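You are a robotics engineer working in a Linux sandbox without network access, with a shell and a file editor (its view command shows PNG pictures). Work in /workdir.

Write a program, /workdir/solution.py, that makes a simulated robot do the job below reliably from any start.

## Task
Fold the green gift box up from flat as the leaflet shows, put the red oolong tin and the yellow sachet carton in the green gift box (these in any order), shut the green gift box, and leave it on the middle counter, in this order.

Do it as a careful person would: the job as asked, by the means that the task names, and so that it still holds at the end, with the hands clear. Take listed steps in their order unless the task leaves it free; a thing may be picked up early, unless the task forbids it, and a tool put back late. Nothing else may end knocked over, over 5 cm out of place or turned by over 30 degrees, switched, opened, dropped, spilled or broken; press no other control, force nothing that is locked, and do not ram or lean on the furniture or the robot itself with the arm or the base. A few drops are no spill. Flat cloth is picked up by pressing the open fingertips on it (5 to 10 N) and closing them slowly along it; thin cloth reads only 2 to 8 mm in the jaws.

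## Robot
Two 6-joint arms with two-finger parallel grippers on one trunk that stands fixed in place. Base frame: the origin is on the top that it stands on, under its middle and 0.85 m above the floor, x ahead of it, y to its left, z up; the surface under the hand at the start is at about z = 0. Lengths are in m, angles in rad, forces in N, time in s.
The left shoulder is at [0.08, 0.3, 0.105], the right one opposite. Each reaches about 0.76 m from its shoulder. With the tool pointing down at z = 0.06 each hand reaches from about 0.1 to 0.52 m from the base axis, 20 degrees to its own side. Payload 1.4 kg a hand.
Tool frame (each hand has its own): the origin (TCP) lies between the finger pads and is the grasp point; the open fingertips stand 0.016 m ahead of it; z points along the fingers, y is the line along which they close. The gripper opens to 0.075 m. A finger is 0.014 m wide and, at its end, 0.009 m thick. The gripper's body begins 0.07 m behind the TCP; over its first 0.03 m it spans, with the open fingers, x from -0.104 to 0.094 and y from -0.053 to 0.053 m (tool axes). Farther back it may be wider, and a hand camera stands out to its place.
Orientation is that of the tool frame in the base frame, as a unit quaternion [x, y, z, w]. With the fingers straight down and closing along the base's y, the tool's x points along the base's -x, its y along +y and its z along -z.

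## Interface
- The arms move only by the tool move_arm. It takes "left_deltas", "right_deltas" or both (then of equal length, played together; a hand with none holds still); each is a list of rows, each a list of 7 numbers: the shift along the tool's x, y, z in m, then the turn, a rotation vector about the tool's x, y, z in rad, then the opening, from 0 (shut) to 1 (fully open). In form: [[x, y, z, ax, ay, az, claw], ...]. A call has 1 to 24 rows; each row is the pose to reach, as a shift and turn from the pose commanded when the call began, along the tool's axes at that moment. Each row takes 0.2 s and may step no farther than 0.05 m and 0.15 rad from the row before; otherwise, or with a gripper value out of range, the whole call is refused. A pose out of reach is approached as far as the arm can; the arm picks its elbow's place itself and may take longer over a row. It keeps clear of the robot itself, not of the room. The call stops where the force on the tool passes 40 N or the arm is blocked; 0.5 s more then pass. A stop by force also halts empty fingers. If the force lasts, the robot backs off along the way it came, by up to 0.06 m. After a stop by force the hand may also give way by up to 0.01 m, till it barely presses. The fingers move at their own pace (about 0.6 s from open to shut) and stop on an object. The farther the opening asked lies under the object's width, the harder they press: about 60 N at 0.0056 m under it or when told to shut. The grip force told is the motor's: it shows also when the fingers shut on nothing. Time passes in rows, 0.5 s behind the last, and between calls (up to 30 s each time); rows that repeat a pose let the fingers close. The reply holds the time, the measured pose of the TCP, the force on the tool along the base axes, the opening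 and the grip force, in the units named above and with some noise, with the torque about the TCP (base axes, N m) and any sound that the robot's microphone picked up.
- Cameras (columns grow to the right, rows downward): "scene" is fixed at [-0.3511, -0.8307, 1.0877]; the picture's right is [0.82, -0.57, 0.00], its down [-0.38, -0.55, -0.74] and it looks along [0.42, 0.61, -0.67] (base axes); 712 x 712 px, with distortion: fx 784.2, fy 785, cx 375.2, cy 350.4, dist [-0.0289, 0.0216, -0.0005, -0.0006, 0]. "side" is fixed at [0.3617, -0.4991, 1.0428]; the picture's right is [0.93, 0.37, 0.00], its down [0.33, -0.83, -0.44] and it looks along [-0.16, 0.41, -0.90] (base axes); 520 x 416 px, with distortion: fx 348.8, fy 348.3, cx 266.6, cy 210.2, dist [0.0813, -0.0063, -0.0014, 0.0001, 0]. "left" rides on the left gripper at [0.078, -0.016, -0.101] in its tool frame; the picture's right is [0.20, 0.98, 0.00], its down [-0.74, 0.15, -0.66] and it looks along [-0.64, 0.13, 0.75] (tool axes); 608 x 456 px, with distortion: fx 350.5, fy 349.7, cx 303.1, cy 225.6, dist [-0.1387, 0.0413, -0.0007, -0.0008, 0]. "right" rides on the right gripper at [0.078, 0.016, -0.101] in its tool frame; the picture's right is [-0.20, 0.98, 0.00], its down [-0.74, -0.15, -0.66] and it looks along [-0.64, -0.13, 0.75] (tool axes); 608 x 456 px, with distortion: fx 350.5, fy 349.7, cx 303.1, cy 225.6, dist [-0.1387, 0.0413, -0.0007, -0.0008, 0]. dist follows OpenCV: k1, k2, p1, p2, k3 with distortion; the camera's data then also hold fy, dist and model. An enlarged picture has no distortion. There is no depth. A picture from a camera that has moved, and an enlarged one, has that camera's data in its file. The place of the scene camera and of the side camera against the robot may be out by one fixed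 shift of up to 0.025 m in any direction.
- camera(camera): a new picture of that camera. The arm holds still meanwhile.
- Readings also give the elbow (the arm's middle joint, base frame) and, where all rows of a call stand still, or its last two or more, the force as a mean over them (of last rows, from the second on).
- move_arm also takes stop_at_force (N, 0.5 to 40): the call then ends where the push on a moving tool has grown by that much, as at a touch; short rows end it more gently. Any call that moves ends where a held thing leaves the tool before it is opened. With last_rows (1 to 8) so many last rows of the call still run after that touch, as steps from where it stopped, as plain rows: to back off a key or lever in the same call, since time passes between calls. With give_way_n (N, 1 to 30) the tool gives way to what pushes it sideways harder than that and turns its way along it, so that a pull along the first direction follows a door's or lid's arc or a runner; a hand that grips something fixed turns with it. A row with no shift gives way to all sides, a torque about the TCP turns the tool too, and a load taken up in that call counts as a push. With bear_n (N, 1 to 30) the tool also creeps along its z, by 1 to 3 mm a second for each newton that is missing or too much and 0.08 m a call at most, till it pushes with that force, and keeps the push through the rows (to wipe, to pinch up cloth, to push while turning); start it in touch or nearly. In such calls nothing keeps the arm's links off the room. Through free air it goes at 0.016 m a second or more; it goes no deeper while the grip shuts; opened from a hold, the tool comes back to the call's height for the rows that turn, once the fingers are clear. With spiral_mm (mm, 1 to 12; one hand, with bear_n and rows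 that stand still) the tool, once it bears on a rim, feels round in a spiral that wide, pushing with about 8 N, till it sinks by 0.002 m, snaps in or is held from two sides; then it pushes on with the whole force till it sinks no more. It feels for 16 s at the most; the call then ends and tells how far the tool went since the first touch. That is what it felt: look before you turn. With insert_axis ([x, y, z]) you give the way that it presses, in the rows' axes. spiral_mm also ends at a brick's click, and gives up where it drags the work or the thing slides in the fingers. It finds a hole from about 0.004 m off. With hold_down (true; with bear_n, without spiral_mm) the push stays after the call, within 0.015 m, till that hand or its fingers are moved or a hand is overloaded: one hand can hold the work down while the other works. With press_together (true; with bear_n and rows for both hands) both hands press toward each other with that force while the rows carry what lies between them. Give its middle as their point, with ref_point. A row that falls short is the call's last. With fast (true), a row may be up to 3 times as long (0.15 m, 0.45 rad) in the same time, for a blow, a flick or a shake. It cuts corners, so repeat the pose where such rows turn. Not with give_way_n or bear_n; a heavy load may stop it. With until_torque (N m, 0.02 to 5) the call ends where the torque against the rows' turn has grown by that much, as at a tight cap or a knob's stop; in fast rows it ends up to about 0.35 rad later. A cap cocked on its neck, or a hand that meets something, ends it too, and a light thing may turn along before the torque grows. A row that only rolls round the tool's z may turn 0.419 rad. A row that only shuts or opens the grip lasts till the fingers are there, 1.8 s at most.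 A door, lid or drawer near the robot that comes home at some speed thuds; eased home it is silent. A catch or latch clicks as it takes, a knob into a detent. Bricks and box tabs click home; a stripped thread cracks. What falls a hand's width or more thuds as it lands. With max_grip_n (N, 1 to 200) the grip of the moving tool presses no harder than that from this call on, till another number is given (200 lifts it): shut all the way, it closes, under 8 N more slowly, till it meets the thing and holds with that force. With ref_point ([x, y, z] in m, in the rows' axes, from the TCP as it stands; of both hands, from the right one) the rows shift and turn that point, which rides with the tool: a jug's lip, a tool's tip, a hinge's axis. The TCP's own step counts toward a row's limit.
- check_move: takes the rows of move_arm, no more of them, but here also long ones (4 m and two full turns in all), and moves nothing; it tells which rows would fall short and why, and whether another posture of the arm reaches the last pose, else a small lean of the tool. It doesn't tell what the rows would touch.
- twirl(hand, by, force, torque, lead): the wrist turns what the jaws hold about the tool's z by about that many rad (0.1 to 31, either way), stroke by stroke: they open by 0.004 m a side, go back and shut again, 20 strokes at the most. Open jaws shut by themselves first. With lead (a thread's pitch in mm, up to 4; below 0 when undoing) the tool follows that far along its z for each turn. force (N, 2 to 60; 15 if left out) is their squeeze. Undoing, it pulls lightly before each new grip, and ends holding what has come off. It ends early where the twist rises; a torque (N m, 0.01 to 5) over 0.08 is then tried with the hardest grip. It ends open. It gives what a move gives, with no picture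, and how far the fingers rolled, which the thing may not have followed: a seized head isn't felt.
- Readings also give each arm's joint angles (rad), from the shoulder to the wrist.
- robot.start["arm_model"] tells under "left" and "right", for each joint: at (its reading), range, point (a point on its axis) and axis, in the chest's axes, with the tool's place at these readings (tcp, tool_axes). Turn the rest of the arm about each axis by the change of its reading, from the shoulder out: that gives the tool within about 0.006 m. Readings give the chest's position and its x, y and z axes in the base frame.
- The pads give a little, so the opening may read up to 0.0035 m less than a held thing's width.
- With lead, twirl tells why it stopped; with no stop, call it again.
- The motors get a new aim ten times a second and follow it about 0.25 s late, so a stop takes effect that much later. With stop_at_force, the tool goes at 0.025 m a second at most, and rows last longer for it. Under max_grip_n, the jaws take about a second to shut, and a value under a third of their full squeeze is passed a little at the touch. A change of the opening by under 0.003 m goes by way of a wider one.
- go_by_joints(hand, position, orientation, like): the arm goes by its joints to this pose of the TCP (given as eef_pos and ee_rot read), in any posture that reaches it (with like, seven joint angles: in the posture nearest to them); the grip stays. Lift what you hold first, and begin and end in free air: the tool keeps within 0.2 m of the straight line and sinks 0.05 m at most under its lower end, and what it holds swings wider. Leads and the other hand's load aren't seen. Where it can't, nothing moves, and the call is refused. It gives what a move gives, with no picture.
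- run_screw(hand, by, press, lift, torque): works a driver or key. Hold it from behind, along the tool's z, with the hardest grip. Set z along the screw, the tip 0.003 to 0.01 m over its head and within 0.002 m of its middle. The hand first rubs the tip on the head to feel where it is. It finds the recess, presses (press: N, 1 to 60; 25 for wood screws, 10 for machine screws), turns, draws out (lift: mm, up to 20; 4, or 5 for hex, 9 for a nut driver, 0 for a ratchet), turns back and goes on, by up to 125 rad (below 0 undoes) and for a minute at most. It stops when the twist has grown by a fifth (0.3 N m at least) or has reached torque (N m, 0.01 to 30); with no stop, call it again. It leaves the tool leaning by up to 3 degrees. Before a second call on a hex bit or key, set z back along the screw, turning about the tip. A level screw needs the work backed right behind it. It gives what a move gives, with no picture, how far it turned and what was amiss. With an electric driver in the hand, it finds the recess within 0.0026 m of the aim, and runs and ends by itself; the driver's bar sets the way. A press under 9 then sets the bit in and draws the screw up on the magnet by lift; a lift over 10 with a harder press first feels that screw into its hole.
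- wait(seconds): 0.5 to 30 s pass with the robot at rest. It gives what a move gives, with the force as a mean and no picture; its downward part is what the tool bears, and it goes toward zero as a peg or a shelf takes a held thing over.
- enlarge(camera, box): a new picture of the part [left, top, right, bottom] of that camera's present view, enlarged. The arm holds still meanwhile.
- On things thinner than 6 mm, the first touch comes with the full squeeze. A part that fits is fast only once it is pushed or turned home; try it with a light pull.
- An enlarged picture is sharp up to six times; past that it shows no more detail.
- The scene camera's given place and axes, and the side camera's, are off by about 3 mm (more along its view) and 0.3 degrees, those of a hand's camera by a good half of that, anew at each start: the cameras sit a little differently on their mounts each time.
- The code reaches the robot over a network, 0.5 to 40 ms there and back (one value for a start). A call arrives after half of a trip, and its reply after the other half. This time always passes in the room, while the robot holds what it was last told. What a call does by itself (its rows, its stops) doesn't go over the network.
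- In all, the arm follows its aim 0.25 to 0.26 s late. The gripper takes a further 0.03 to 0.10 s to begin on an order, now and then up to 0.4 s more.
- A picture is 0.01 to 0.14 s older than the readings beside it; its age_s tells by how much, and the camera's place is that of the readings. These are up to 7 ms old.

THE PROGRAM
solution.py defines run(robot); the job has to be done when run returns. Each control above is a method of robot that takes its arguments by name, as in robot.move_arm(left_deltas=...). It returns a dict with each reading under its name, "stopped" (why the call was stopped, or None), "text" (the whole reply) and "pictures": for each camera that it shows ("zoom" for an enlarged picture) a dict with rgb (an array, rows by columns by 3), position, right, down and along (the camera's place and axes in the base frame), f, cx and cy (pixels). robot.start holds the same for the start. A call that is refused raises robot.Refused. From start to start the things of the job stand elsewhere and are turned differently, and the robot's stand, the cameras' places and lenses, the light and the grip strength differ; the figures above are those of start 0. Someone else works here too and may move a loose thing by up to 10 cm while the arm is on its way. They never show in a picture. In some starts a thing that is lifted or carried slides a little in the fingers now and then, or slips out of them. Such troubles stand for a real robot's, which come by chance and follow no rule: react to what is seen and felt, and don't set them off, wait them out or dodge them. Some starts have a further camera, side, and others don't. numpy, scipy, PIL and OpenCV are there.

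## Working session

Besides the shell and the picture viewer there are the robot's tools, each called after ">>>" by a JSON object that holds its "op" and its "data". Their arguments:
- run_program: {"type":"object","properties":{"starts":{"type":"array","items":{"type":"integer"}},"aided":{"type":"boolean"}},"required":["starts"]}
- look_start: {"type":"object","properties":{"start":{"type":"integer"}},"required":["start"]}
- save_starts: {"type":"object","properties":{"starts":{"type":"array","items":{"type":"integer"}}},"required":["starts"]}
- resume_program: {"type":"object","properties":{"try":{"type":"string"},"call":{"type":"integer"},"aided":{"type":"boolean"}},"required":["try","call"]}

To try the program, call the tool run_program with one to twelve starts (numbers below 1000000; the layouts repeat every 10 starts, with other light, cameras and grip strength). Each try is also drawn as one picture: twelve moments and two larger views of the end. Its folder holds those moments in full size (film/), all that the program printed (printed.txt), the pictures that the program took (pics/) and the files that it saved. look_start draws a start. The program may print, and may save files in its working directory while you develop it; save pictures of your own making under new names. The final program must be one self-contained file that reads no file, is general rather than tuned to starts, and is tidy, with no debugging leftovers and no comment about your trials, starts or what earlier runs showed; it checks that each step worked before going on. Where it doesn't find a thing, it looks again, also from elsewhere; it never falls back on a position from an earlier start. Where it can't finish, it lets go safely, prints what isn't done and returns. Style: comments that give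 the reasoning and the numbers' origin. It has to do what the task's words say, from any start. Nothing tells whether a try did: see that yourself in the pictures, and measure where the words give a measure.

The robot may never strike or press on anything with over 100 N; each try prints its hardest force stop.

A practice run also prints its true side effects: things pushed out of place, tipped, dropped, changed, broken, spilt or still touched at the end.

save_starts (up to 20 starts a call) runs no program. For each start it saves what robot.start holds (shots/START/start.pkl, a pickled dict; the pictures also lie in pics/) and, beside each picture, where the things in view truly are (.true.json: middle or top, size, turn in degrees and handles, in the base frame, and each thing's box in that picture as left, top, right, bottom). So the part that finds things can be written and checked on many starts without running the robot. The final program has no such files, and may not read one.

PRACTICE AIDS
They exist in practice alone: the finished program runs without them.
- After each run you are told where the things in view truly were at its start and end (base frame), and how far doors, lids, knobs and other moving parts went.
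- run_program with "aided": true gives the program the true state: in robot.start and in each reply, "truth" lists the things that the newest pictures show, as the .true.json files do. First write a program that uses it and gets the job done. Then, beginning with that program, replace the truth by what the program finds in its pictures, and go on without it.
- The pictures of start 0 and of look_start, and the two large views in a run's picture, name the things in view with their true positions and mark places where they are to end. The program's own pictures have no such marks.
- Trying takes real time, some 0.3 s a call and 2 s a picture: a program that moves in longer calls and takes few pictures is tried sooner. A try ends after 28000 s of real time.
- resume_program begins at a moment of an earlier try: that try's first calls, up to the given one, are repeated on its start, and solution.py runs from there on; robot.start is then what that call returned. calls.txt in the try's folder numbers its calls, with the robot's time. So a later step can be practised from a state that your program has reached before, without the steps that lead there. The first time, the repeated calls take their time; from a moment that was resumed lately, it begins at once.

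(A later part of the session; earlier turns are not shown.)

```bash
cd /workdir; cat dev/prim.py
```

```text
def begin(robot):
    d = Dev(robot); B, _ = d.box(); d.keep['start'] = n = {41: 3, 29: 5, 69: 9}[round(B[1, 3])]
    d.keep['cal'] = pickle.load(open('/workdir/dev/cal.pkl', 'rb'))[n]; return d
def corner(R, w, *dirs):
    "tip corner (tool frame) farthest along the sum of dirs"
    C = np.array([[x, y * (w / 2 + 8), 16] for x in (-7, 7) for y in (-1, 1)]); return C[np.argmax(C @ R.T @ sum(dirs))]
def watch(d, p=(150, 0, 30), size=330):
    d.zoom(apply(d.box()[0], p), size); print('   ', d.angles())
def tips(d, h, B=None): return apply(inv(d.box()[0] if B is None else B) @ true(d, h), TIP)
def rep(d, t, *hs):
    print(d.n, t, *['%s %s e%s r%s F%s w%.0f' % (h[0], tips(d, h), (apply(true(d, h), TIP) - apply(d.keep['aim'][h], TIP)).round(), np.degrees(rv(true(d, h)[:3, :3] @ d.keep['aim'][h][:3, :3].T)).round(), np.round(d.last[h + '_wrist_force']), d.width(h)) for h in hs], d.angles())
def touches(d, Ts, force=8):
    "how much higher than T the surface is felt"
    move(d, step=3, **{h: [up(3) @ T, up(-5) @ T] for h, T in Ts.items()}); out = {}
    for h, T in Ts.items():
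        F = d.last[h + '_wrist_force'][2]; out[h] = apply(true(d, h), TIP)[2] - apply(T, TIP)[2] + .03 * max(F, 0); print(d.n, 'touch', h, '%.1f F%.0f' % (out[h], F))
    return out
def pull(d, to):
    B = d.box()[0]; U = B[:3, 0]; R = tool(lean(U, 9), -U); T = {}
    for h, s in zip(SIDES, (1, -1)):
        T[h] = at(apply(B, [59, s * 142, 0]), R, [7, 0, 16]); travel(d, h, up(15) @ T[h], 0)
    dz = touches(d, T); G = {h: at([52, s * 136, 0], B[:3, :3].T @ R, [7, 0, 16]) for h, s in zip(SIDES, (1, -1))}
    move(d, step=8, rad=.03, hold=2, **{h: [(up(dz[h]) @ T[h], None, NIL), up(dz[h]) @ B @ G[h], up(dz[h]) @ to @ G[h]] for h in SIDES})
    A = {h: true(d, h) for h in SIDES}; move(d, **{h: [pose([3, 0, 3]) @ A[h], pose([3, 0, 50]) @ A[h]] for h in SIDES}); watch(d)
def hold(d, h, p, R, force=25, claw=0):
    "press the fingertips on the card at point p"
    T = at(p, R); T = up(p[2] - apply(T, corner(R, 75 * claw, -Z))[2]) @ T
    travel(d, h, up(12) @ T, claw); dz = touches(d, {h: T})[h]
    move(d, **{h: [(up(dz) @ T, None, -force * Z)]}); rep(d, 'hold', h)
def leave(d, h, off=(0, 0, 40), claw=None):
    T = true(d, h); move(d, **{h: [(T, claw, NIL), pose(off) @ T]})
END = dict(front=61.1, tuck=53.9, innerL=58.5, innerR=58.5)
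def bent(n, th): return {n: th / 2, 'top' + n[-1]: th / 2} if n[:5] == 'inner' else {n: th}
def total(a, n): return a[n] + a.get('top' + n[-1], 0) if n[:5] == 'inner' else a[n]
def arc(n, along, R, drop, th):
    "shut jaws touching panel n (parent flat) from outside at fold angle th (box frame)"
    c, ax, out = HINGE[n]; T = fold(np.eye(4), bent(n, th))[n]; p = apply(T, c + ax * along + out * END[n] - 1.5 * Z)
    return at(p - drop * (Z if th < 90 else T[:3, :3] @ out), R, [0, -8 * np.sign(R[:, 1] @ out), 16])
def lift(d, h, n, along, R, ths, N=7, wait=0, rest=None):
    "raise the free edge of panel n, whose parent lies flat, with the back of the shut jaws"
    B, a = d.box(); c, ax, out = HINGE[n]; t0 = total(a, n); dz = 0; O = B[:3, :3] @ out
    z0 = apply(arc(n, along, R(t0), 0, t0), TIP)[2]; drop = np.clip(z0 - 2, 0, 13)
    def P(th, o=0, z=0): return up(dz + z) @ B @ pose(out * o) @ arc(n, along, R(th), drop, th)
    def F(th): return -O * np.interp(th, [45, 90, 150], [N, 3, 1.5]) + Z * np.interp(th, [90, 150], [0, -3])
    travel(d, h, P(t0, 8, 18 + drop), 0); B = seen(d, h)
    if drop < 4: dz = touches(d, {h: P(t0, 5, .4)})[h] + .4
    move(d, step=3, **{h: [(P(t0, 5), None, NIL), P(t0, 0), (P(t0), None, F(0))]}); rep(d, 'pre', h)
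    move(d, step=1, **{h: [P(t0, 0, 2)]}); t0 += 2
    for th in ths:
        move(d, step=4 if t0 < 45 else 8, **{h: [(P(t), None, F(t)) for t in np.linspace(t0, th, 6)[1:]]}); d.look(h); rep(d, th, h); t0 = th
    if wait: d.call('wait', seconds=wait)
    t0 = max(.55 * (th - 13), 5) if rest is None else rest
    move(d, step=8, **{h: [(P(th - 10), None, F(th) / 2)] + [(P(t, 2), None, NIL) for t in np.linspace(th - 15, t0, 5)] + [P(t0, 10), P(t0, 10, 30)]}); d.look(h); rep(d, 'rest', h)
def earpinch(n, be, r=38, v=98):
    s = 1 if n[-1] == 'L' else -1; t = 1 if n[0] == 'b' else -1; b = np.radians(be)
    return at([t * (51.4 + r), s * v, 1.5], tool(-np.array([t * np.sin(b), s * np.cos(b), 0]), np.array([-t, s, 0.])))
def run(robot):
    import traceback
    d = resume(robot, *FROM) if FROM else begin(robot)
    try: job(d)
    except Exception as e: print('FAILED', repr(e), [(f.name, f.lineno) for f in traceback.extract_tb(e.__traceback__)])
    finally: d.save()
def sweep(d, h, P, ths, F=None, n=5, look=(30, 0, 70), size=380, name=''):
    for a, b in zip(ths, ths[1:]):
        move(d, step=12, **{h: [(P(t), None, NIL if F is None else F(t)) for t in np.linspace(a, b, n + 1)[1:]]}); d.zoom(apply(d.box()[0], look), size); rep(d, name + str(b), h)
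def wingpush(B, th, off=0):
    k = np.interp(th, [60, 110], [0, 1]); R = B[:3, :3] @ ori(270, np.interp(th, [40, 100, 150], [45, 38, 15]), 180)
    return at(apply(fold(B, dict(back=th))['lid'], [170, 122.5 - 20 * k, -off]), R, [7, 0, 16 - 25 * (1 - k)])
SPAN = dict(front=[('front', 0, 61.1)], back=[('back', 0, 61.1), ('lid', 0, 99.6), ('tuck', 0, 53.9)])
for _k in 'LR': SPAN['outer' + _k] = [('outer' + _k, 0, 61), ('top' + _k, 0, 6.7), ('inner' + _k, 0, 58.5)]
def behind(ang, n, along, R, z):
    "shut jaws, tip at height z, touching the chain that begins with panel n from outside (box frame)"
    T = fold(np.eye(4), ang); c, ax, out = HINGE[n]
    P = np.concatenate([apply(T[m], (HINGE[m][0] - 1.5 * Z) + np.linspace(a, b, 60)[:, None] * out) for m, a, b in SPAN[n]])
    tip = c + ax * along; tip[2] = z; N = R[:, 1] * np.sign(R[:, 1] @ out); Q = P + ax * along - tip; s = 0
    for _ in range(4):
        b = -(Q - s * out) @ R[:, 2]; ok = Q[:, 2] > -8 * abs(N[2])
        s = np.max((Q[ok] @ N + np.interp(b[ok], [27, 72], [8, 22])) / (N @ out))
    return at(tip + s * out, R)
def push(d, h, n, along, R, radius, ths, rest=84, F=1.5):
    B, a = d.box(); t0 = a[n]; c, ax, out = HINGE[n]; O = B[:3, :3] @ out
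    def P(th): return B @ behind({**a, n: th}, n, along, R(th), 1.5 + radius(th) * np.sin(np.radians(th)) - 1.5 * np.cos(np.radians(th)))
    def f(th): return F * (-O * np.sin(np.radians(th)) + Z * np.cos(np.radians(th)))
    travel(d, h, pose(O * 12) @ P(t0), 0); sweep(d, h, P, [t0, *ths], f)
    d.call('wait', seconds=6)
    move(d, step=12, **{h: [(P(t), None, NIL) for t in np.linspace(ths[-1], rest, 8)[1:]] + [pose(O * 10) @ P(rest)]}); watch(d, (0, 0, 70), 400)
def against(ang, n, p, R, w=0, side=-1):
    "fingertip at blank point p of panel n, backed off along the normal till the fingers just touch that face (box frame)"
    T = fold(np.eye(4), ang)[n]; H = at(apply(T, [*p, 0 if side < 0 else CARD]), R); F = FINGER[:, :3] + [0, w / 2, 0]; r = np.r_[FINGER[:, 3], FINGER[:, 3]]
    L = apply(inv(T) @ H, np.r_[F, F * [1, -1, 1]]); e = FAR[NAMES.index(n)][np.clip(L[:, 1] + 310, 0, 619).astype(int), np.clip(L[:, 0] + 200, 0, 559).astype(int)]
    depth = (L[:, 2] if side < 0 else CARD - L[:, 2]) + np.sqrt(np.maximum(r * r - e * e, 0))
    return pose(side * T[:3, 2] * np.max(depth[e < r], initial=0)) @ H
def earpoint(n, r=36, z=22): return (1 if n[0] == 'b' else -1) * (51.4 + z), (1 if n[-1] == 'L' else -1) * (80 + r)
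def mirror(s, az, t, cam): return ori(s * az, t, s * cam)
def drag(d, h, to, v=35):
    B, a = d.box(); s = 1 if h == 'left' else -1
    G = at(apply(fold(np.eye(4), a)['front'], [-51.4 - 36, s * v, 1.5]), ori(0, 0, s * 90))
    travel(d, h, up(35) @ B @ G, .4); move(d, step=12, **{h: [B @ G]}); move(d, hold=4, **{h: [(B @ G, 0)]})
    move(d, step=12, rad=.04, hold=2, **{h: [(to @ G, None, -2 * Z)]}); rep(d, 'dragged', h)
    move(d, **{h: [(to @ G, .4, NIL), to @ G, to @ G, up(40) @ to @ G]}); watch(d, (0, 0, 70), 400)
EARS = dict(b=[(300, 48, 180), (315, 48, 180), (330, 48, 180), (345, 48, 180), (345, 48, 180)], f=[(260, 36, 90), (270, 36, 90), (270, 36, 90), (270, 46, 90), (270, 48, 90)])
def ear(d, n, top=148, wait=5):
    s = 1 if n[-1] == 'L' else -1; h = SIDES[s < 0]; B, a = d.box(); K = np.array(EARS[n[0]])
    def P(th): return B @ against({**a, n: th, 'back': 80, 'front': 83}, n, earpoint(n), mirror(s, *[np.interp(th, [0, 45, 90, 120, 150], k) for k in K.T]))
    def F(th): return 2 * fold(B, {**a, n: th})[n][:3, 2]
    travel(d, h, pose(-5 * F(a[n])) @ P(a[n]), 0)
    for x, y in ((a[n], 90), (90, top)):
        move(d, step=10, **{h: [(P(t), None, F(t)) for t in np.linspace(x, y, 7)]}); d.look(h); rep(d, n + str(y), h)
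    d.call('wait', seconds=wait)
    move(d, step=12, **{h: [(P(t), None, NIL) for t in np.linspace(top, 75, 6)] + [pose([0, 40 * s, 30]) @ P(75)]}); watch(d, (0, 0, 50), 380)
def holder(d, h, v=40):
    s = 1 if h == 'left' else -1; B = d.box()[0]; hold(d, h, apply(B, [0, s * v, 3]), B[:3, :3] @ mirror(-s, 75, 22, 270), force=27)
def park(d, h): travel(d, h, at([250, 270 if h == 'left' else -270, 120], ori(0, 0, 180)))
def flaphold(d, h):
    s = 1 if h == 'left' else -1; B = d.box()[0]; hold(d, h, apply(B, [0, s * 112, 3]), B[:3, :3] @ mirror(-s, 75, 30, 270), force=22)
def wallgrip(s, a, v=48, t=25): return at(apply(fold(np.eye(4), a)['front'], [-51.4 - 38, s * v, 1.5]), turn(Y, 0) @ mirror(-s, 90, t, 270))
def wallhold(d, h, force=10):
    s = 1 if h == 'left' else -1; B, a = d.box(); G = B @ wallgrip(s, a)
    travel(d, h, G @ pose([0, 0, -35]), .35); move(d, step=12, **{h: [G]}); move(d, hold=4, **{h: [(G, 0)]}); move(d, **{h: [(G, None, -force * Z)]}); rep(d, 'wall', h)
def letgo(d, h, claw=.35, back=45):
    A = d.keep['aim'][h]; move(d, **{h: [(A, None, NIL), (A, claw), A, A, A @ pose([0, 0, -back])]})
def earpoint(n, r=40, z=11): return (1 if n[0] == 'b' else -1) * (51.4 + z), (1 if n[-1] == 'L' else -1) * (80 + r)
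EARS = dict(b=[(295, 48, 180), (310, 48, 180), (325, 48, 180), (340, 48, 180), (345, 48, 180)], f=[(275, 40, 100), (275, 40, 100), (270, 40, 90), (270, 42, 90), (265, 42, 90)])
def ear(d, n, top=142, wait=5):
    s = 1 if n[-1] == 'L' else -1; h = SIDES[s < 0]; B, a = d.box(); K = np.array(EARS[n[0]])
    def P(th): return B @ against({**a, n: th, 'back': 80, 'front': 83}, n, earpoint(n), mirror(s, *[np.interp(th, [0, 45, 90, 120, 150], k) for k in K.T]))
    def F(th): return 1.5 * fold(B, {**a, n: th})[n][:3, 2]
    travel(d, h, pose(-7 * F(a[n]) + 6 * Z) @ P(a[n]), 0)
    for x, y in ((a[n], 30), (30, 60), (60, 90), (90, top)):
        move(d, step=10, **{h: [(P(t), None, F(t)) for t in np.linspace(x, y, 4)]}); d.look(h); rep(d, n + str(y), h)
    d.call('wait', seconds=wait)
    move(d, step=12, **{h: [(P(t), None, NIL) for t in np.linspace(top, 75, 6)] + [pose([0, 40 * s, 30]) @ P(75)]}); watch(d, (0, 0, 50), 380)
def park(d, h): travel(d, h, at([230, 250 if h == 'left' else -250, 90], ori(0, 0, 150 if h == 'left' else 210)))
EARS['b'][3:] = [(330, 48, 170), (330, 48, 165)]
def wallhold(d, h, to, force=10):
    s = 1 if h == 'left' else -1; B, a = d.box(); G = B @ wallgrip(s, a, 48, 28)
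    travel(d, h, G @ pose([0, 0, -35]), .35); move(d, step=12, **{h: [G]}); move(d, hold=4, **{h: [(G, 0)]})
    G = to @ inv(B) @ G; move(d, step=12, rad=.04, hold=1, **{h: [(G, None, -2 * Z), (G, None, -force * Z)]}); rep(d, 'wall', h); watch(d, (0, 0, 50), 380)
def wallgrip(s, a, v=48, t=28, th=81):
    c, ax, _ = HINGE['front']; return about(c, ax, th - 90) @ at([-51.4, s * v, 39], mirror(-s, 90, t, 270))
def shift(d, h, to, force=10):
    G = to @ inv(d.box()[0]) @ true(d, h); G[2, 3] = d.keep['aim'][h][2, 3]
    move(d, step=12, rad=.04, hold=1, **{h: [(G, None, -2 * Z), (G, None, -force * Z)]}); rep(d, 'shift', h)
def reach(d, h, T, off, claw=None):
    "by way of a pose that stands off, the last bit slowly"
    travel(d, h, pose(off) @ T, claw); move(d, step=6, **{h: [pose(off) @ T, T]})
def ear(d, n, top=128, wait=5):
    s = 1 if n[-1] == 'L' else -1; h = SIDES[s < 0]; B, a = d.box(); K = np.array(EARS[n[0]])
    def P(th): return B @ against({**a, n: th, 'back': 80, 'front': 83}, n, earpoint(n), mirror(s, *[np.interp(th, [0, 45, 90, 120, 150], k) for k in K.T]))
    def F(th): return 1.5 * fold(B, {**a, n: th})[n][:3, 2]
    reach(d, h, pose(-6 * F(a[n]) + 3 * Z) @ P(a[n]), [0, 10 * s, 18], 0)
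    for x, y in ((a[n], 60), (60, top)):
        move(d, step=10, **{h: [(P(t), None, F(t)) for t in np.linspace(x, y, 7)]}); d.look(h); rep(d, n + str(y), h)
    d.call('wait', seconds=wait)
    move(d, step=12, **{h: [(P(t), None, NIL) for t in np.linspace(top, 75, 6)] + [pose([0, 40 * s, 30]) @ P(75)]}); watch(d, (0, 0, 50), 380)
def RI(s): return lambda th: turn(Y, -np.interp(th, [45, 100], [0, 24])) @ tool(lean(-s * Y, np.interp(th, [45, 90, 144, 180], [-3, 0, 12, 8])), -X)
def RO(s): return lambda th: turn(Y, -np.interp(th, [0, 20, 50], [12, 22, 30])) @ tool(lean(-s * Y, np.interp(th, [45, 90], [-3, 15])), -X)
def jaw(s, p, tilt, w, fwd=30):
    "outer finger's pad edge at p"
    R = turn(X, -s * tilt) @ ori(0, fwd, 180); return at(p, R, [0, s * w / 2, 16])
def straddle(s, th, tilt, w, depth, u=-3):
    c, ax, out = HINGE['outer' + 'LR'[s < 0]]
    return jaw(s, apply(about(c, ax, th), [u, s * (83.3 + 61 - depth), 0]), tilt, w), w / 75
def floorhold(d, h):
    s = 1 if h == 'left' else -1; B = d.box()[0]; hold(d, h, apply(B, [0, s * 42, 3]), B[:3, :3] @ mirror(-s, 80, 23, 270), force=27)
def crease(d, s):
    k = 'LR'[s < 0]; h = SIDES[s < 0]
    lift(d, h, 'inner' + k, -25 * s, RI(s), (45,), N=8)
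    lift(d, h, 'inner' + k, -25 * s, RI(s), (45, 90, 140, 178), N=6, wait=4, rest=95)
    END['outer' + k] = 66.3; lift(d, h, 'outer' + k, -15 * s, RO(s), (20, 45), N=8)
    END['outer' + k] = 62.5; lift(d, h, 'outer' + k, -15 * s, RO(s), (45, 85), N=6); watch(d, (0, 0, 50), 380)
def roll(d, s, free):
    k = 'LR'[s < 0]; h = SIDES[s < 0]; B, a = d.box()
    def W(*x, F=0): T, c = straddle(s, *x); return B @ T, c, -s * F * B[:3, 1]
    t0 = a['outer' + k] - 10; T, c, _ = W(t0, 48, 54, -18); reach(d, h, T, [0, 8 * s, 8], c); move(d, step=8, **{h: [W(t0, 48, 54, 12)]}); rep(d, 'in', h)
    for ws in ([W(t, 45, 52, 14, F=2) for t in (55, 65, 75)], [W(90, 45, 52, 16, F=2)], [W(90, 20, 48, 20, F=2)], None, [W(90, 0, 42, 25, F=1)], [W(90, 0, 33, 30), W(90, 0, 25, 34)], [W(90, 0, 15, 38)], [(W(90, 0, 10, 38)[0], 0)]):
        if ws is None: free(); continue
        move(d, step=6, hold=2, **{h: ws}); d.look(h); rep(d, 'roll', h)
    watch(d, (0, 0, 50), 380)
EARS = dict(b=[(308, 45, 220), (308, 45, 218), (305, 45, 218), (300, 46, 222), (300, 46, 225)], f=[(325, 35, 205), (320, 35, 220), (310, 35, 225), (300, 35, 232), (290, 35, 235)])
def floorhold(d, h):
    s = 1 if h == 'left' else -1; B = d.box()[0]; hold(d, h, apply(B, [-3, s * 50, 3]), B[:3, :3] @ mirror(-s, 80, 36, 280), force=28)
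```

```bash
cd /workdir; cat dev/box.py dev/lib1.py
```

```text
import cv2
import numpy as np
from scipy.spatial.transform import Rotation as Rot
CARD = 3.0
def _both(half): return half + [(u, -v) for u, v in half[::-1]]
def _panels():
    notch = [(-112.5 + 11 * np.cos(a), 11 * np.sin(a)) for a in np.radians([15, 45, 70, 90])]
    P = {'floor': (None, None, _both([(-51.4, 83.3), (51.4, 83.3)])),
         'front': ('floor', (-51.4, 0), _both(notch + [(-112.5, 80), (-51.4, 80)])),
         'back': ('floor', (51.4, 0), _both([(51.4, 80), (112.5, 80)])),
         'lid': ('back', (112.5, 0), _both([(112.5, 72.3), (212.1, 72.3)])),
         'tuck': ('lid', (212.1, 0), _both([(212.1, 67), (246, 67), (253.7, 65.5), (260.1, 61.1), (264.5, 54.7), (266, 47)]))}
    ear = [(54.5, 80), (54.5, 123), (58.5, 127.3), (93.5, 127.3), (108, 103), (109.7, 80)]
    wing = [(114, 72.3), (118, 87), (127, 100), (140, 112), (155.5, 122.5), (185.5, 122.5), (204, 72.3)]
    for s, k in ((1, 'L'), (-1, 'R')):
        m = lambda pts, t=1: [(t * u, s * v) for u, v in pts]
        P['fear' + k] = ('front', (0, s * 80), m(ear, -1))
        P['bear' + k] = ('back', (0, s * 80), m(ear))
        P['wing' + k] = ('lid', (0, s * 72.3), m(wing))
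        P['outer' + k] = ('floor', (0, s * 83.3), m([(-52, 83.3), (-52, 144.3), (52, 144.3), (52, 83.3)]))
        P['top' + k] = ('outer' + k, (0, s * 144.3), m([(-48.5, 144.3), (-48.5, 151), (48.5, 151), (48.5, 144.3)]))
        P['inner' + k] = ('top' + k, (0, s * 151), m([(-48.2, 151), (-45, 209.5), (-10, 209.5), (-8, 212.5), (8, 212.5), (10, 209.5), (45, 209.5), (48.2, 151)]))
    return P
PANELS = _panels(); NAMES = list(PANELS); HINGES = NAMES[1:]
def pose(p=(0, 0, 0), R=np.eye(3)):
    T = np.eye(4); T[:3, :3] = R; T[:3, 3] = p; return T
def rot(v): return cv2.Rodrigues(np.asarray(v, float))[0]
def apply(T, P): return np.asarray(P, float) @ T[:3, :3].T + T[:3, 3]
def inv(T): return pose(-T[:3, :3].T @ T[:3, 3], T[:3, :3].T)
def flat_pose(x, y, yaw): return pose((x, y, 0), rot([0, 0, np.radians(yaw)]))
def hinge(n):
    c = np.array([*PANELS[n][1], CARD / 2]); out = np.sign([c[0], c[1], 0])
    return c, np.cross(out, [0, 0, 1.]), out
HINGE = {n: hinge(n) for n in HINGES}
def fold(B, ang):
    T = {'floor': B}
    for n in HINGES:
        c, a, _ = HINGE[n]; R = rot(a * np.radians(ang.get(n, 0)))
        T[n] = T[PANELS[n][0]] @ pose(c - R @ c, R)
    return T
RES = 4
def _raster():
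    im = np.full((460 * RES, 400 * RES), 255, np.uint8)
    for i, n in enumerate(NAMES):
        cv2.fillPoly(im, [np.round(((np.array(PANELS[n][2]) + [120, 230]) * RES - .5) * 16).astype(np.int32)], i, shift=4)
    return im
RASTER = _raster()
def label(u, v):
    return RASTER[np.clip((v + 230) * RES, 0, 460 * RES - 1).astype(int), np.clip((u + 120) * RES, 0, 400 * RES - 1).astype(int)]
def cast(T, eye, D):
    "first face along each ray: distance, panel (-1 none), and whether it is a printed face (else a cut edge)"
    t = np.full(len(D), np.inf); who = np.full(len(D), -1); face = np.zeros(len(D), bool)
    for i, n in enumerate(NAMES):
        R = T[n][:3, :3]; e = (eye - T[n][:3, 3]) @ R; d = D @ R
        dz = np.where(abs(d[:, 2]) < 1e-9, 1e-9, d[:, 2])
        for z, out in ((CARD, 1), (0, -1)):
            s = (z - e[2]) / dz
            hit = (s > 0) & (s < t) & (label(e[0] + s * d[:, 0], e[1] + s * d[:, 1]) == i)
            t[hit] = s[hit]; who[hit] = i; face[hit] = (e[2] - z) * out > 0
    return t, who, face
def _rims(step=3.):
    out = []
    for i, n in enumerate(NAMES):
        poly = np.array(PANELS[n][2], float)
        for a, b in zip(poly, np.roll(poly, -1, 0)):
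            L = np.linalg.norm(b - a)
            if L < 6: continue
            t = (b - a) / L; k = max(1, int((L - 3) / step))
            for s in 1.5 + (np.arange(k) + .5) * (L - 3) / k:
                p = a + t * s; m = np.array([-t[1], t[0]])
                if label(*(p + m * .8)) == i: m = -m
                if label(*(p + m * .8)) == 255: out.append((i, *p, *m))
    return np.array(out)
RIMS = _rims()
class Cam:
    def __init__(s, c):
        s.rgb = c['rgb']; s.T = pose(np.array(c['position']) * 1e3, Rot.from_matrix(np.c_[c['right'], c['down'], c['along']]).as_matrix())
        s.f = np.array([c['f'], c.get('fy', c['f'])]); s.c = np.array([c['cx'], c['cy']]); s.k = np.array(c.get('dist', [0] * 5), float)
        s.size = np.array(s.rgb.shape[1::-1])
    def pix(s, P, T=None):
        Q = apply(inv(s.T if T is None else T), P); z = np.maximum(Q[..., 2], 1e-6)
        x, y = np.clip(Q[..., 0] / z, -1.6, 1.6), np.clip(Q[..., 1] / z, -1.6, 1.6)
        k1, k2, p1, p2, k3 = s.k; r = x * x + y * y; g = 1 + r * (k1 + r * (k2 + r * k3))
        return np.stack([x * g + 2 * p1 * x * y + p2 * (r + 2 * x * x), y * g + p1 * (r + 2 * y * y) + 2 * p2 * x * y], -1) * s.f + s.c
    def rays(s, uv, T=None):
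        q = cv2.undistortPoints(((np.asarray(uv, float) - s.c) / s.f).reshape(-1, 1, 2), np.eye(3), s.k)[:, 0]
        D = np.c_[q, np.ones(len(q))] @ (s.T if T is None else T)[:3, :3].T
        return D / np.linalg.norm(D, axis=1)[:, None]
def edges(cam, C, T):
    "visible rim points where a printed face borders on something that is not green"
    eye = C[:3, 3]; idx = RIMS[:, 0].astype(int); M = np.array([T[n] for n in NAMES])[idx]
    ez = np.einsum('ij,ij->i', eye - M[:, :3, 3], M[:, :3, 2])
    L = np.c_[RIMS[:, 1:3], np.where(ez > CARD / 2, CARD, 0)]; N = np.c_[RIMS[:, 3:], np.zeros(len(L))]
    P = np.einsum('ijk,ik->ij', M[:, :3, :3], L) + M[:, :3, 3]; N = np.einsum('ijk,ik->ij', M[:, :3, :3], N)
    uv = cam.pix(P, C); t = cam.pix(P + np.cross(N, M[:, :3, 2]), C) - uv
    n = np.c_[-t[:, 1], t[:, 0]] / (np.linalg.norm(t, axis=1)[:, None] + 1e-9)
    n *= np.sign(np.sum(n * (cam.pix(P + N, C) - uv), 1))[:, None]
    ok = (uv > 5).all(1) & (uv < cam.size - 6).all(1) & (np.linalg.norm(t, axis=1) > .1)
    idx, L, P, uv, n = idx[ok], L[ok], P[ok], uv[ok], n[ok]
    if not len(idx): return idx, L, uv, n
    _, who, face = cast(T, eye, cam.rays(uv - 2.5 * n, C)); ok = (who == idx) & face
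    _, who, face = cast(T, eye, cam.rays(uv + 2 * n, C)); ok &= ~face
    return idx[ok], L[ok], uv[ok], n[ok]
def greenness(rgb):
    f = rgb.astype(np.float32) + 4
    return np.log(f[..., 1]) - .5 * np.log(f[..., 0] * f[..., 2]), f[..., 1] - .5 * (f[..., 0] + f[..., 2])
def seek(g, ch, uv, n, k):
    s = np.arange(-k - 4, k + 4.1, .5); Q = (uv[:, None] + s[None, :, None] * n[:, None]).astype(np.float32)
    G, C = (cv2.remap(im, Q[..., 0], Q[..., 1], 1, borderMode=cv2.BORDER_REPLICATE) for im in (g, ch))
    e = (C[:, 6:-10] - C[:, 10:-6]) * (G[:, 3:-13] - G[:, 13:-3] > .5) * (1 - .4 * abs(s[8:-8]) / k)
    i = np.argmax(e, 1); r = np.arange(len(i))[:, None]; j = i[:, None] + np.arange(3, 13)
    w = np.maximum(C[r, j] - C[r, j + 1], 0) ** 2 + 1e-9
    return np.sum(w * (s[j] + .25), 1) / w.sum(1), e[r[:, 0], i] > 0
def fitcam(cam, B, ang, piv, ks=(30, 18, 10, 6, 4, 4)):
    "true camera pose against a known box"
    from scipy.optimize import least_squares
    T = fold(B, ang); g, ch = greenness(cam.rgb); g = np.clip(g / .25, 0, 1); x = np.zeros(6)
    def C(x): R = rot(x[3:]); return pose(piv - R @ piv + x[:3], R) @ cam.T
    for k in ks:
        idx, L, uv, n = edges(cam, C(x), T)
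        if len(idx) < 10: return cam.T, x, 9, 0, uv
        d, ok = seek(g, ch, uv, n, k)
        M = np.array([T[m] for m in NAMES])[idx[ok]]; P = np.einsum('ijk,ik->ij', M[:, :3, :3], L[ok]) + M[:, :3, 3]
        tg = (uv + d[:, None] * n)[ok]; n = n[ok]
        r = least_squares(lambda x: np.r_[np.sum((cam.pix(P, C(x)) - tg) * n, 1), x[:3] / 10, x[3:] / .1], x, loss='cauchy', f_scale=max(.7, k / 6), x_scale=[1] * 3 + [.005] * 3); x = r.x
    return C(x), x, np.median(abs(r.fun)), int(ok.sum()), uv
TRUE = {'front wall': 'front', 'back wall': 'back', 'lid': 'lid', 'tuck flap': 'tuck'}
for _s, _k in (('left', 'L'), ('right', 'R')):
    TRUE.update({_s + ' ' + a: b + _k for a, b in (('front ear', 'fear'), ('back ear', 'bear'), ('lid wing', 'wing'), ('outer wall', 'outer'), ('wall top', 'top'), ('inner wall', 'inner'))})
def from_truth(things):
    th = {t['name']: t for t in things}; b = th['green gift box']
    return flat_pose(b['centre'][0] * 1e3, b['centre'][1] * 1e3, b['yaw'] + 90), {v: th['green gift box ' + k]['now'] for k, v in TRUE.items() if 'green gift box ' + k in th}
import json, pickle, time, glob
np.set_printoptions(precision=1, suppress=True, linewidth=200)
SIDES = ('left', 'right')
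X, Y, Z = np.eye(3)
def unit(v): return np.asarray(v, float) / np.linalg.norm(v)
def turn(axis, deg): return rot(unit(axis) * np.radians(deg))
def rv(R): return Rot.from_matrix(R).as_rotvec()
def tool(z, x):
    z = unit(z); x = unit(x - z * np.dot(x, z)); return np.c_[x, np.cross(z, x), z]
def lean(d, t): return unit(d) * np.sin(np.radians(t)) - Z * np.cos(np.radians(t))
def at(p, R, tip=(0, 0, 16)): return pose(np.asarray(p, float) - R @ tip, R)
def about(c, axis, deg): R = turn(axis, deg); return pose(c - R @ c, R)
def mix(A, B, f): return pose(A[:3, 3] + f * (B[:3, 3] - A[:3, 3]), A[:3, :3] @ rot(f * rv(A[:3, :3].T @ B[:3, :3])))
def reading(r, h): return pose(np.array(r[h + '_eef_pos']) * 1e3, Rot.from_quat(r[h + '_ee_rot']).as_matrix())
FOOT = {'left': np.array([60., 300, 105]), 'right': np.array([60., -300, 105])}
L1, L2, BEND, L4, L5, OFF = 264., 252.3, .2403, 74., 166.4, 43.9
LO = np.array([-2.58, -1.5359, .0349, -1.5359, -1.5359, -2.0595]); HI = np.array([2.58, 2.0595, 3.0543, 1.5359, 1.5359, 2.0595])
def rz(a): c, s = np.cos(a), np.sin(a); return np.array([[c, -s, 0], [s, c, 0], [0, 0, 1]])
def ry(a): c, s = np.cos(a), np.sin(a); return np.array([[c, 0, s], [0, 1, 0], [-s, 0, c]])
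def rx(a): c, s = np.cos(a), np.sin(a); return np.array([[1, 0, 0], [0, c, -s], [0, s, c]])
def canon(h, j):
    m = -1 if h == 'left' else 1
    return np.array([m * j[0], j[1], j[3], j[4], m * (j[5] - np.pi / 2), m * j[6]])
def fk(h, q, full=False):
    A = rz(q[0]); S = FOOT[h] + A @ [20, 0, 0]
    E = S + A @ ry(q[1]) @ [0, 0, L1]
    W = E + A @ ry(q[1] + q[2] - BEND) @ [0, 0, L2]
    B = A @ ry(q[1] + q[2] + q[3]); P5 = W + B @ [0, 0, L4]
    R = B @ rx(q[4]) @ rz(q[5]); p = P5 + R @ [OFF, 0, L5]
    return (pose(p, R), S, E, W, P5, A, B) if full else pose(p, R)
def ik(h, T):
    p, R = T[:3, 3], T[:3, :3]
    P5 = p - R @ [OFF, 0, L5] - FOOT[h]
    q1 = np.arctan2(P5[1], P5[0]); M = rz(-q1) @ R
    q5 = -np.arcsin(M[1, 2]); pitch = np.arctan2(M[0, 2], M[2, 2]) % (2 * np.pi)
    q6 = np.arctan2(M[1, 0], M[1, 1])
    r = np.hypot(P5[0], P5[1]) - 20 - L4 * np.sin(pitch); z = P5[2] - L4 * np.cos(pitch)
    c = (r * r + z * z - L1 * L1 - L2 * L2) / (2 * L1 * L2)
    e = np.arccos(np.clip(c, -1, 1)); q2 = np.arctan2(r, z) - np.arctan2(L2 * np.sin(e), L1 + L2 * np.cos(e))
    q = np.array([q1, q2, e + BEND, pitch - q2 - e - BEND, q5, q6])
    return q, min(np.min(q - LO), np.min(HI - q), (.97 - c) * 4)
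class Short(Exception): pass
class Dev:
    def __init__(s, robot):
        s.s0 = robot.start; s.r = robot; s.log = []; s.n = 0; s.last = robot.start; s.truth = {}; s.keep = {}
        s.cmd = {h: reading(robot.start, h) for h in SIDES}; s.claw = {h: 1. for h in SIDES}
        s.note(robot.start, 'start')
    def note(s, r, what, **kw):
        if 'left_eef_pos' in r: s.last = r
        for t in r.get('truth', []) or []: s.truth[t['name']] = t
        e = {k: v for k, v in r.items() if k != 'pictures'}
        e.update(what=what, n=s.n, kw=kw, state=pickle.dumps((s.cmd, s.claw, s.keep)), pics=list(r.get('pictures', {})))
        s.log.append(e)
    def save(s): pickle.dump(s.log, open('log.pkl', 'wb'))
    def call(s, name, **kw):
        if s.log: s.log[-1]['state'] = s.state0 if hasattr(s, 'state0') else pickle.dumps((s.cmd, s.claw, s.keep))
        s.__dict__.pop('state0', None)
        s.n += 1; r = getattr(s.r, name)(**kw); s.note(r, name, **kw)
        for l in r['text'].split('\n'):
            if any(w in l for w in ('sound', 'click', 'heard', 'thud', 'short', 'clear')): print('NOTE', s.n, l[:250])
        return r
    def mark(s): s.__dict__.setdefault('state0', pickle.dumps((s.cmd, s.claw, s.keep)))
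    def read(s, h): return reading(s.last, h)
    def width(s, h): return s.last[h + '_gripper_width'] * 1e3
    def show(s, h, tag=''):
        C, M = s.cmd[h], s.read(h)
        print(s.n, tag, h[0], 't%.0f' % s.last['time_s'], 'at', M[:3, 3], 'lag', M[:3, 3] - C[:3, 3], np.degrees(rv(M[:3, :3] @ C[:3, :3].T)), 'F', np.round(s.last[h + '_wrist_force']), 'w%.1f' % s.width(h), 'g%.0f' % s.last[h + '_finger_force'], (s.last['stopped'] or '')[:80])
    def joints(s, h, T):
        s.state0 = pickle.dumps((s.cmd, s.claw, s.keep)); s.cmd[h] = T.copy()
        return s.call('go_by_joints', hand=h, position=(T[:3, 3] / 1e3).tolist(), orientation=Rot.from_matrix(T[:3, :3]).as_quat().tolist())
    def go(s, step=40, rad=.14, hold=0, **kw):
        ways = {h: kw.pop(h) for h in SIDES if h in kw}; rows = {h: [] for h in ways}
        cur = {h: (s.cmd[h], s.claw[h]) for h in ways}
        for i in range(len(next(iter(ways.values())))):
            nxt = {}
            for h in ways:
                w = ways[h][i]; w = w if isinstance(w, tuple) else (w, None)
                nxt[h] = tuple(c if x is None else x for c, x in zip(cur[h], w))
            k = max(1, *[int(np.ceil(max(np.linalg.norm(nxt[h][0][:3, 3] - cur[h][0][:3, 3]) / step, np.linalg.norm(rv(cur[h][0][:3, :3].T @ nxt[h][0][:3, :3])) / rad) - 1e-9)) for h in ways])
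            for j in range(1, k + 1):
                for h in ways: rows[h].append((mix(cur[h][0], nxt[h][0], j / k), cur[h][1] + j / k * (nxt[h][1] - cur[h][1])))
            cur = nxt
        for h in ways: rows[h] += [rows[h][-1]] * hold
        for a in range(0, len(next(iter(rows.values()))), 24):
            args = {}; s.mark()
            for h in ways:
                part = rows[h][a:a + 24]; I = inv(s.cmd[h])
                args[h + '_deltas'] = [[*map(float, (I @ T)[:3, 3] / 1e3), *map(float, rv((I @ T)[:3, :3])), float(np.clip(c, 0, 1))] for T, c in part]
                s.cmd[h], s.claw[h] = part[-1]
            r = s.call('move_arm', **args, **kw)
            if 'out of reach' in r['text']: raise Short()
            if r['stopped']:
                print('STOP', s.n, r['stopped'][:130])
                for h in (SIDES if '40 N' in r['stopped'] else ways): s.cmd[h] = s.read(h)
                break
        return r
    def look(s, h): return Cam(s.call('camera', camera=h)['pictures'][h])
    def zoom(s, p, size=200, cam='scene'):
        c = Cam(s.s0['pictures'][cam]); x, y = c.pix(np.array(p, float)); k = c.f[0] * size / np.linalg.norm(p - c.T[:3, 3]) / 2; W, H = c.size
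        return s.call('enlarge', camera=cam, box=[int(max(0, x - k)), int(max(0, y - k * H / W)), int(min(W, x + k)), int(min(H, y + k * H / W))])
    def box(s): return from_truth(s.truth.values())
    def angles(s):
        B, a = s.box(); b = s.truth['green gift box']
        return '%s %.0f t%s | ' % (np.array(b['centre']) * 1e3, b['yaw'] + 90, b['tilt']) + ' '.join('%s=%.1f' % (n, v) for n, v in sorted(a.items()) if abs(v) > 1.9)
def resume(robot, name, n):
    f = glob.glob('/workdir/runs/%s*' % name)[0]; log = pickle.load(open(f + '/log.pkl', 'rb'))
    d = Dev.__new__(Dev); d.r = robot; d.n = n; d.log = [x for x in log if x['n'] <= n]; d.truth = {}
    d.cmd, d.claw, d.keep = pickle.loads(d.log[-1]['state'])
    for x in d.log:
        if 'left_eef_pos' in x: d.last = x
        for t in x.get('truth', []) or []: d.truth[t['name']] = t
    d.s0 = pickle.load(open('/workdir/shots/%s/start.pkl' % f.split('start')[-1].split('_')[0], 'rb'))
    return d
```

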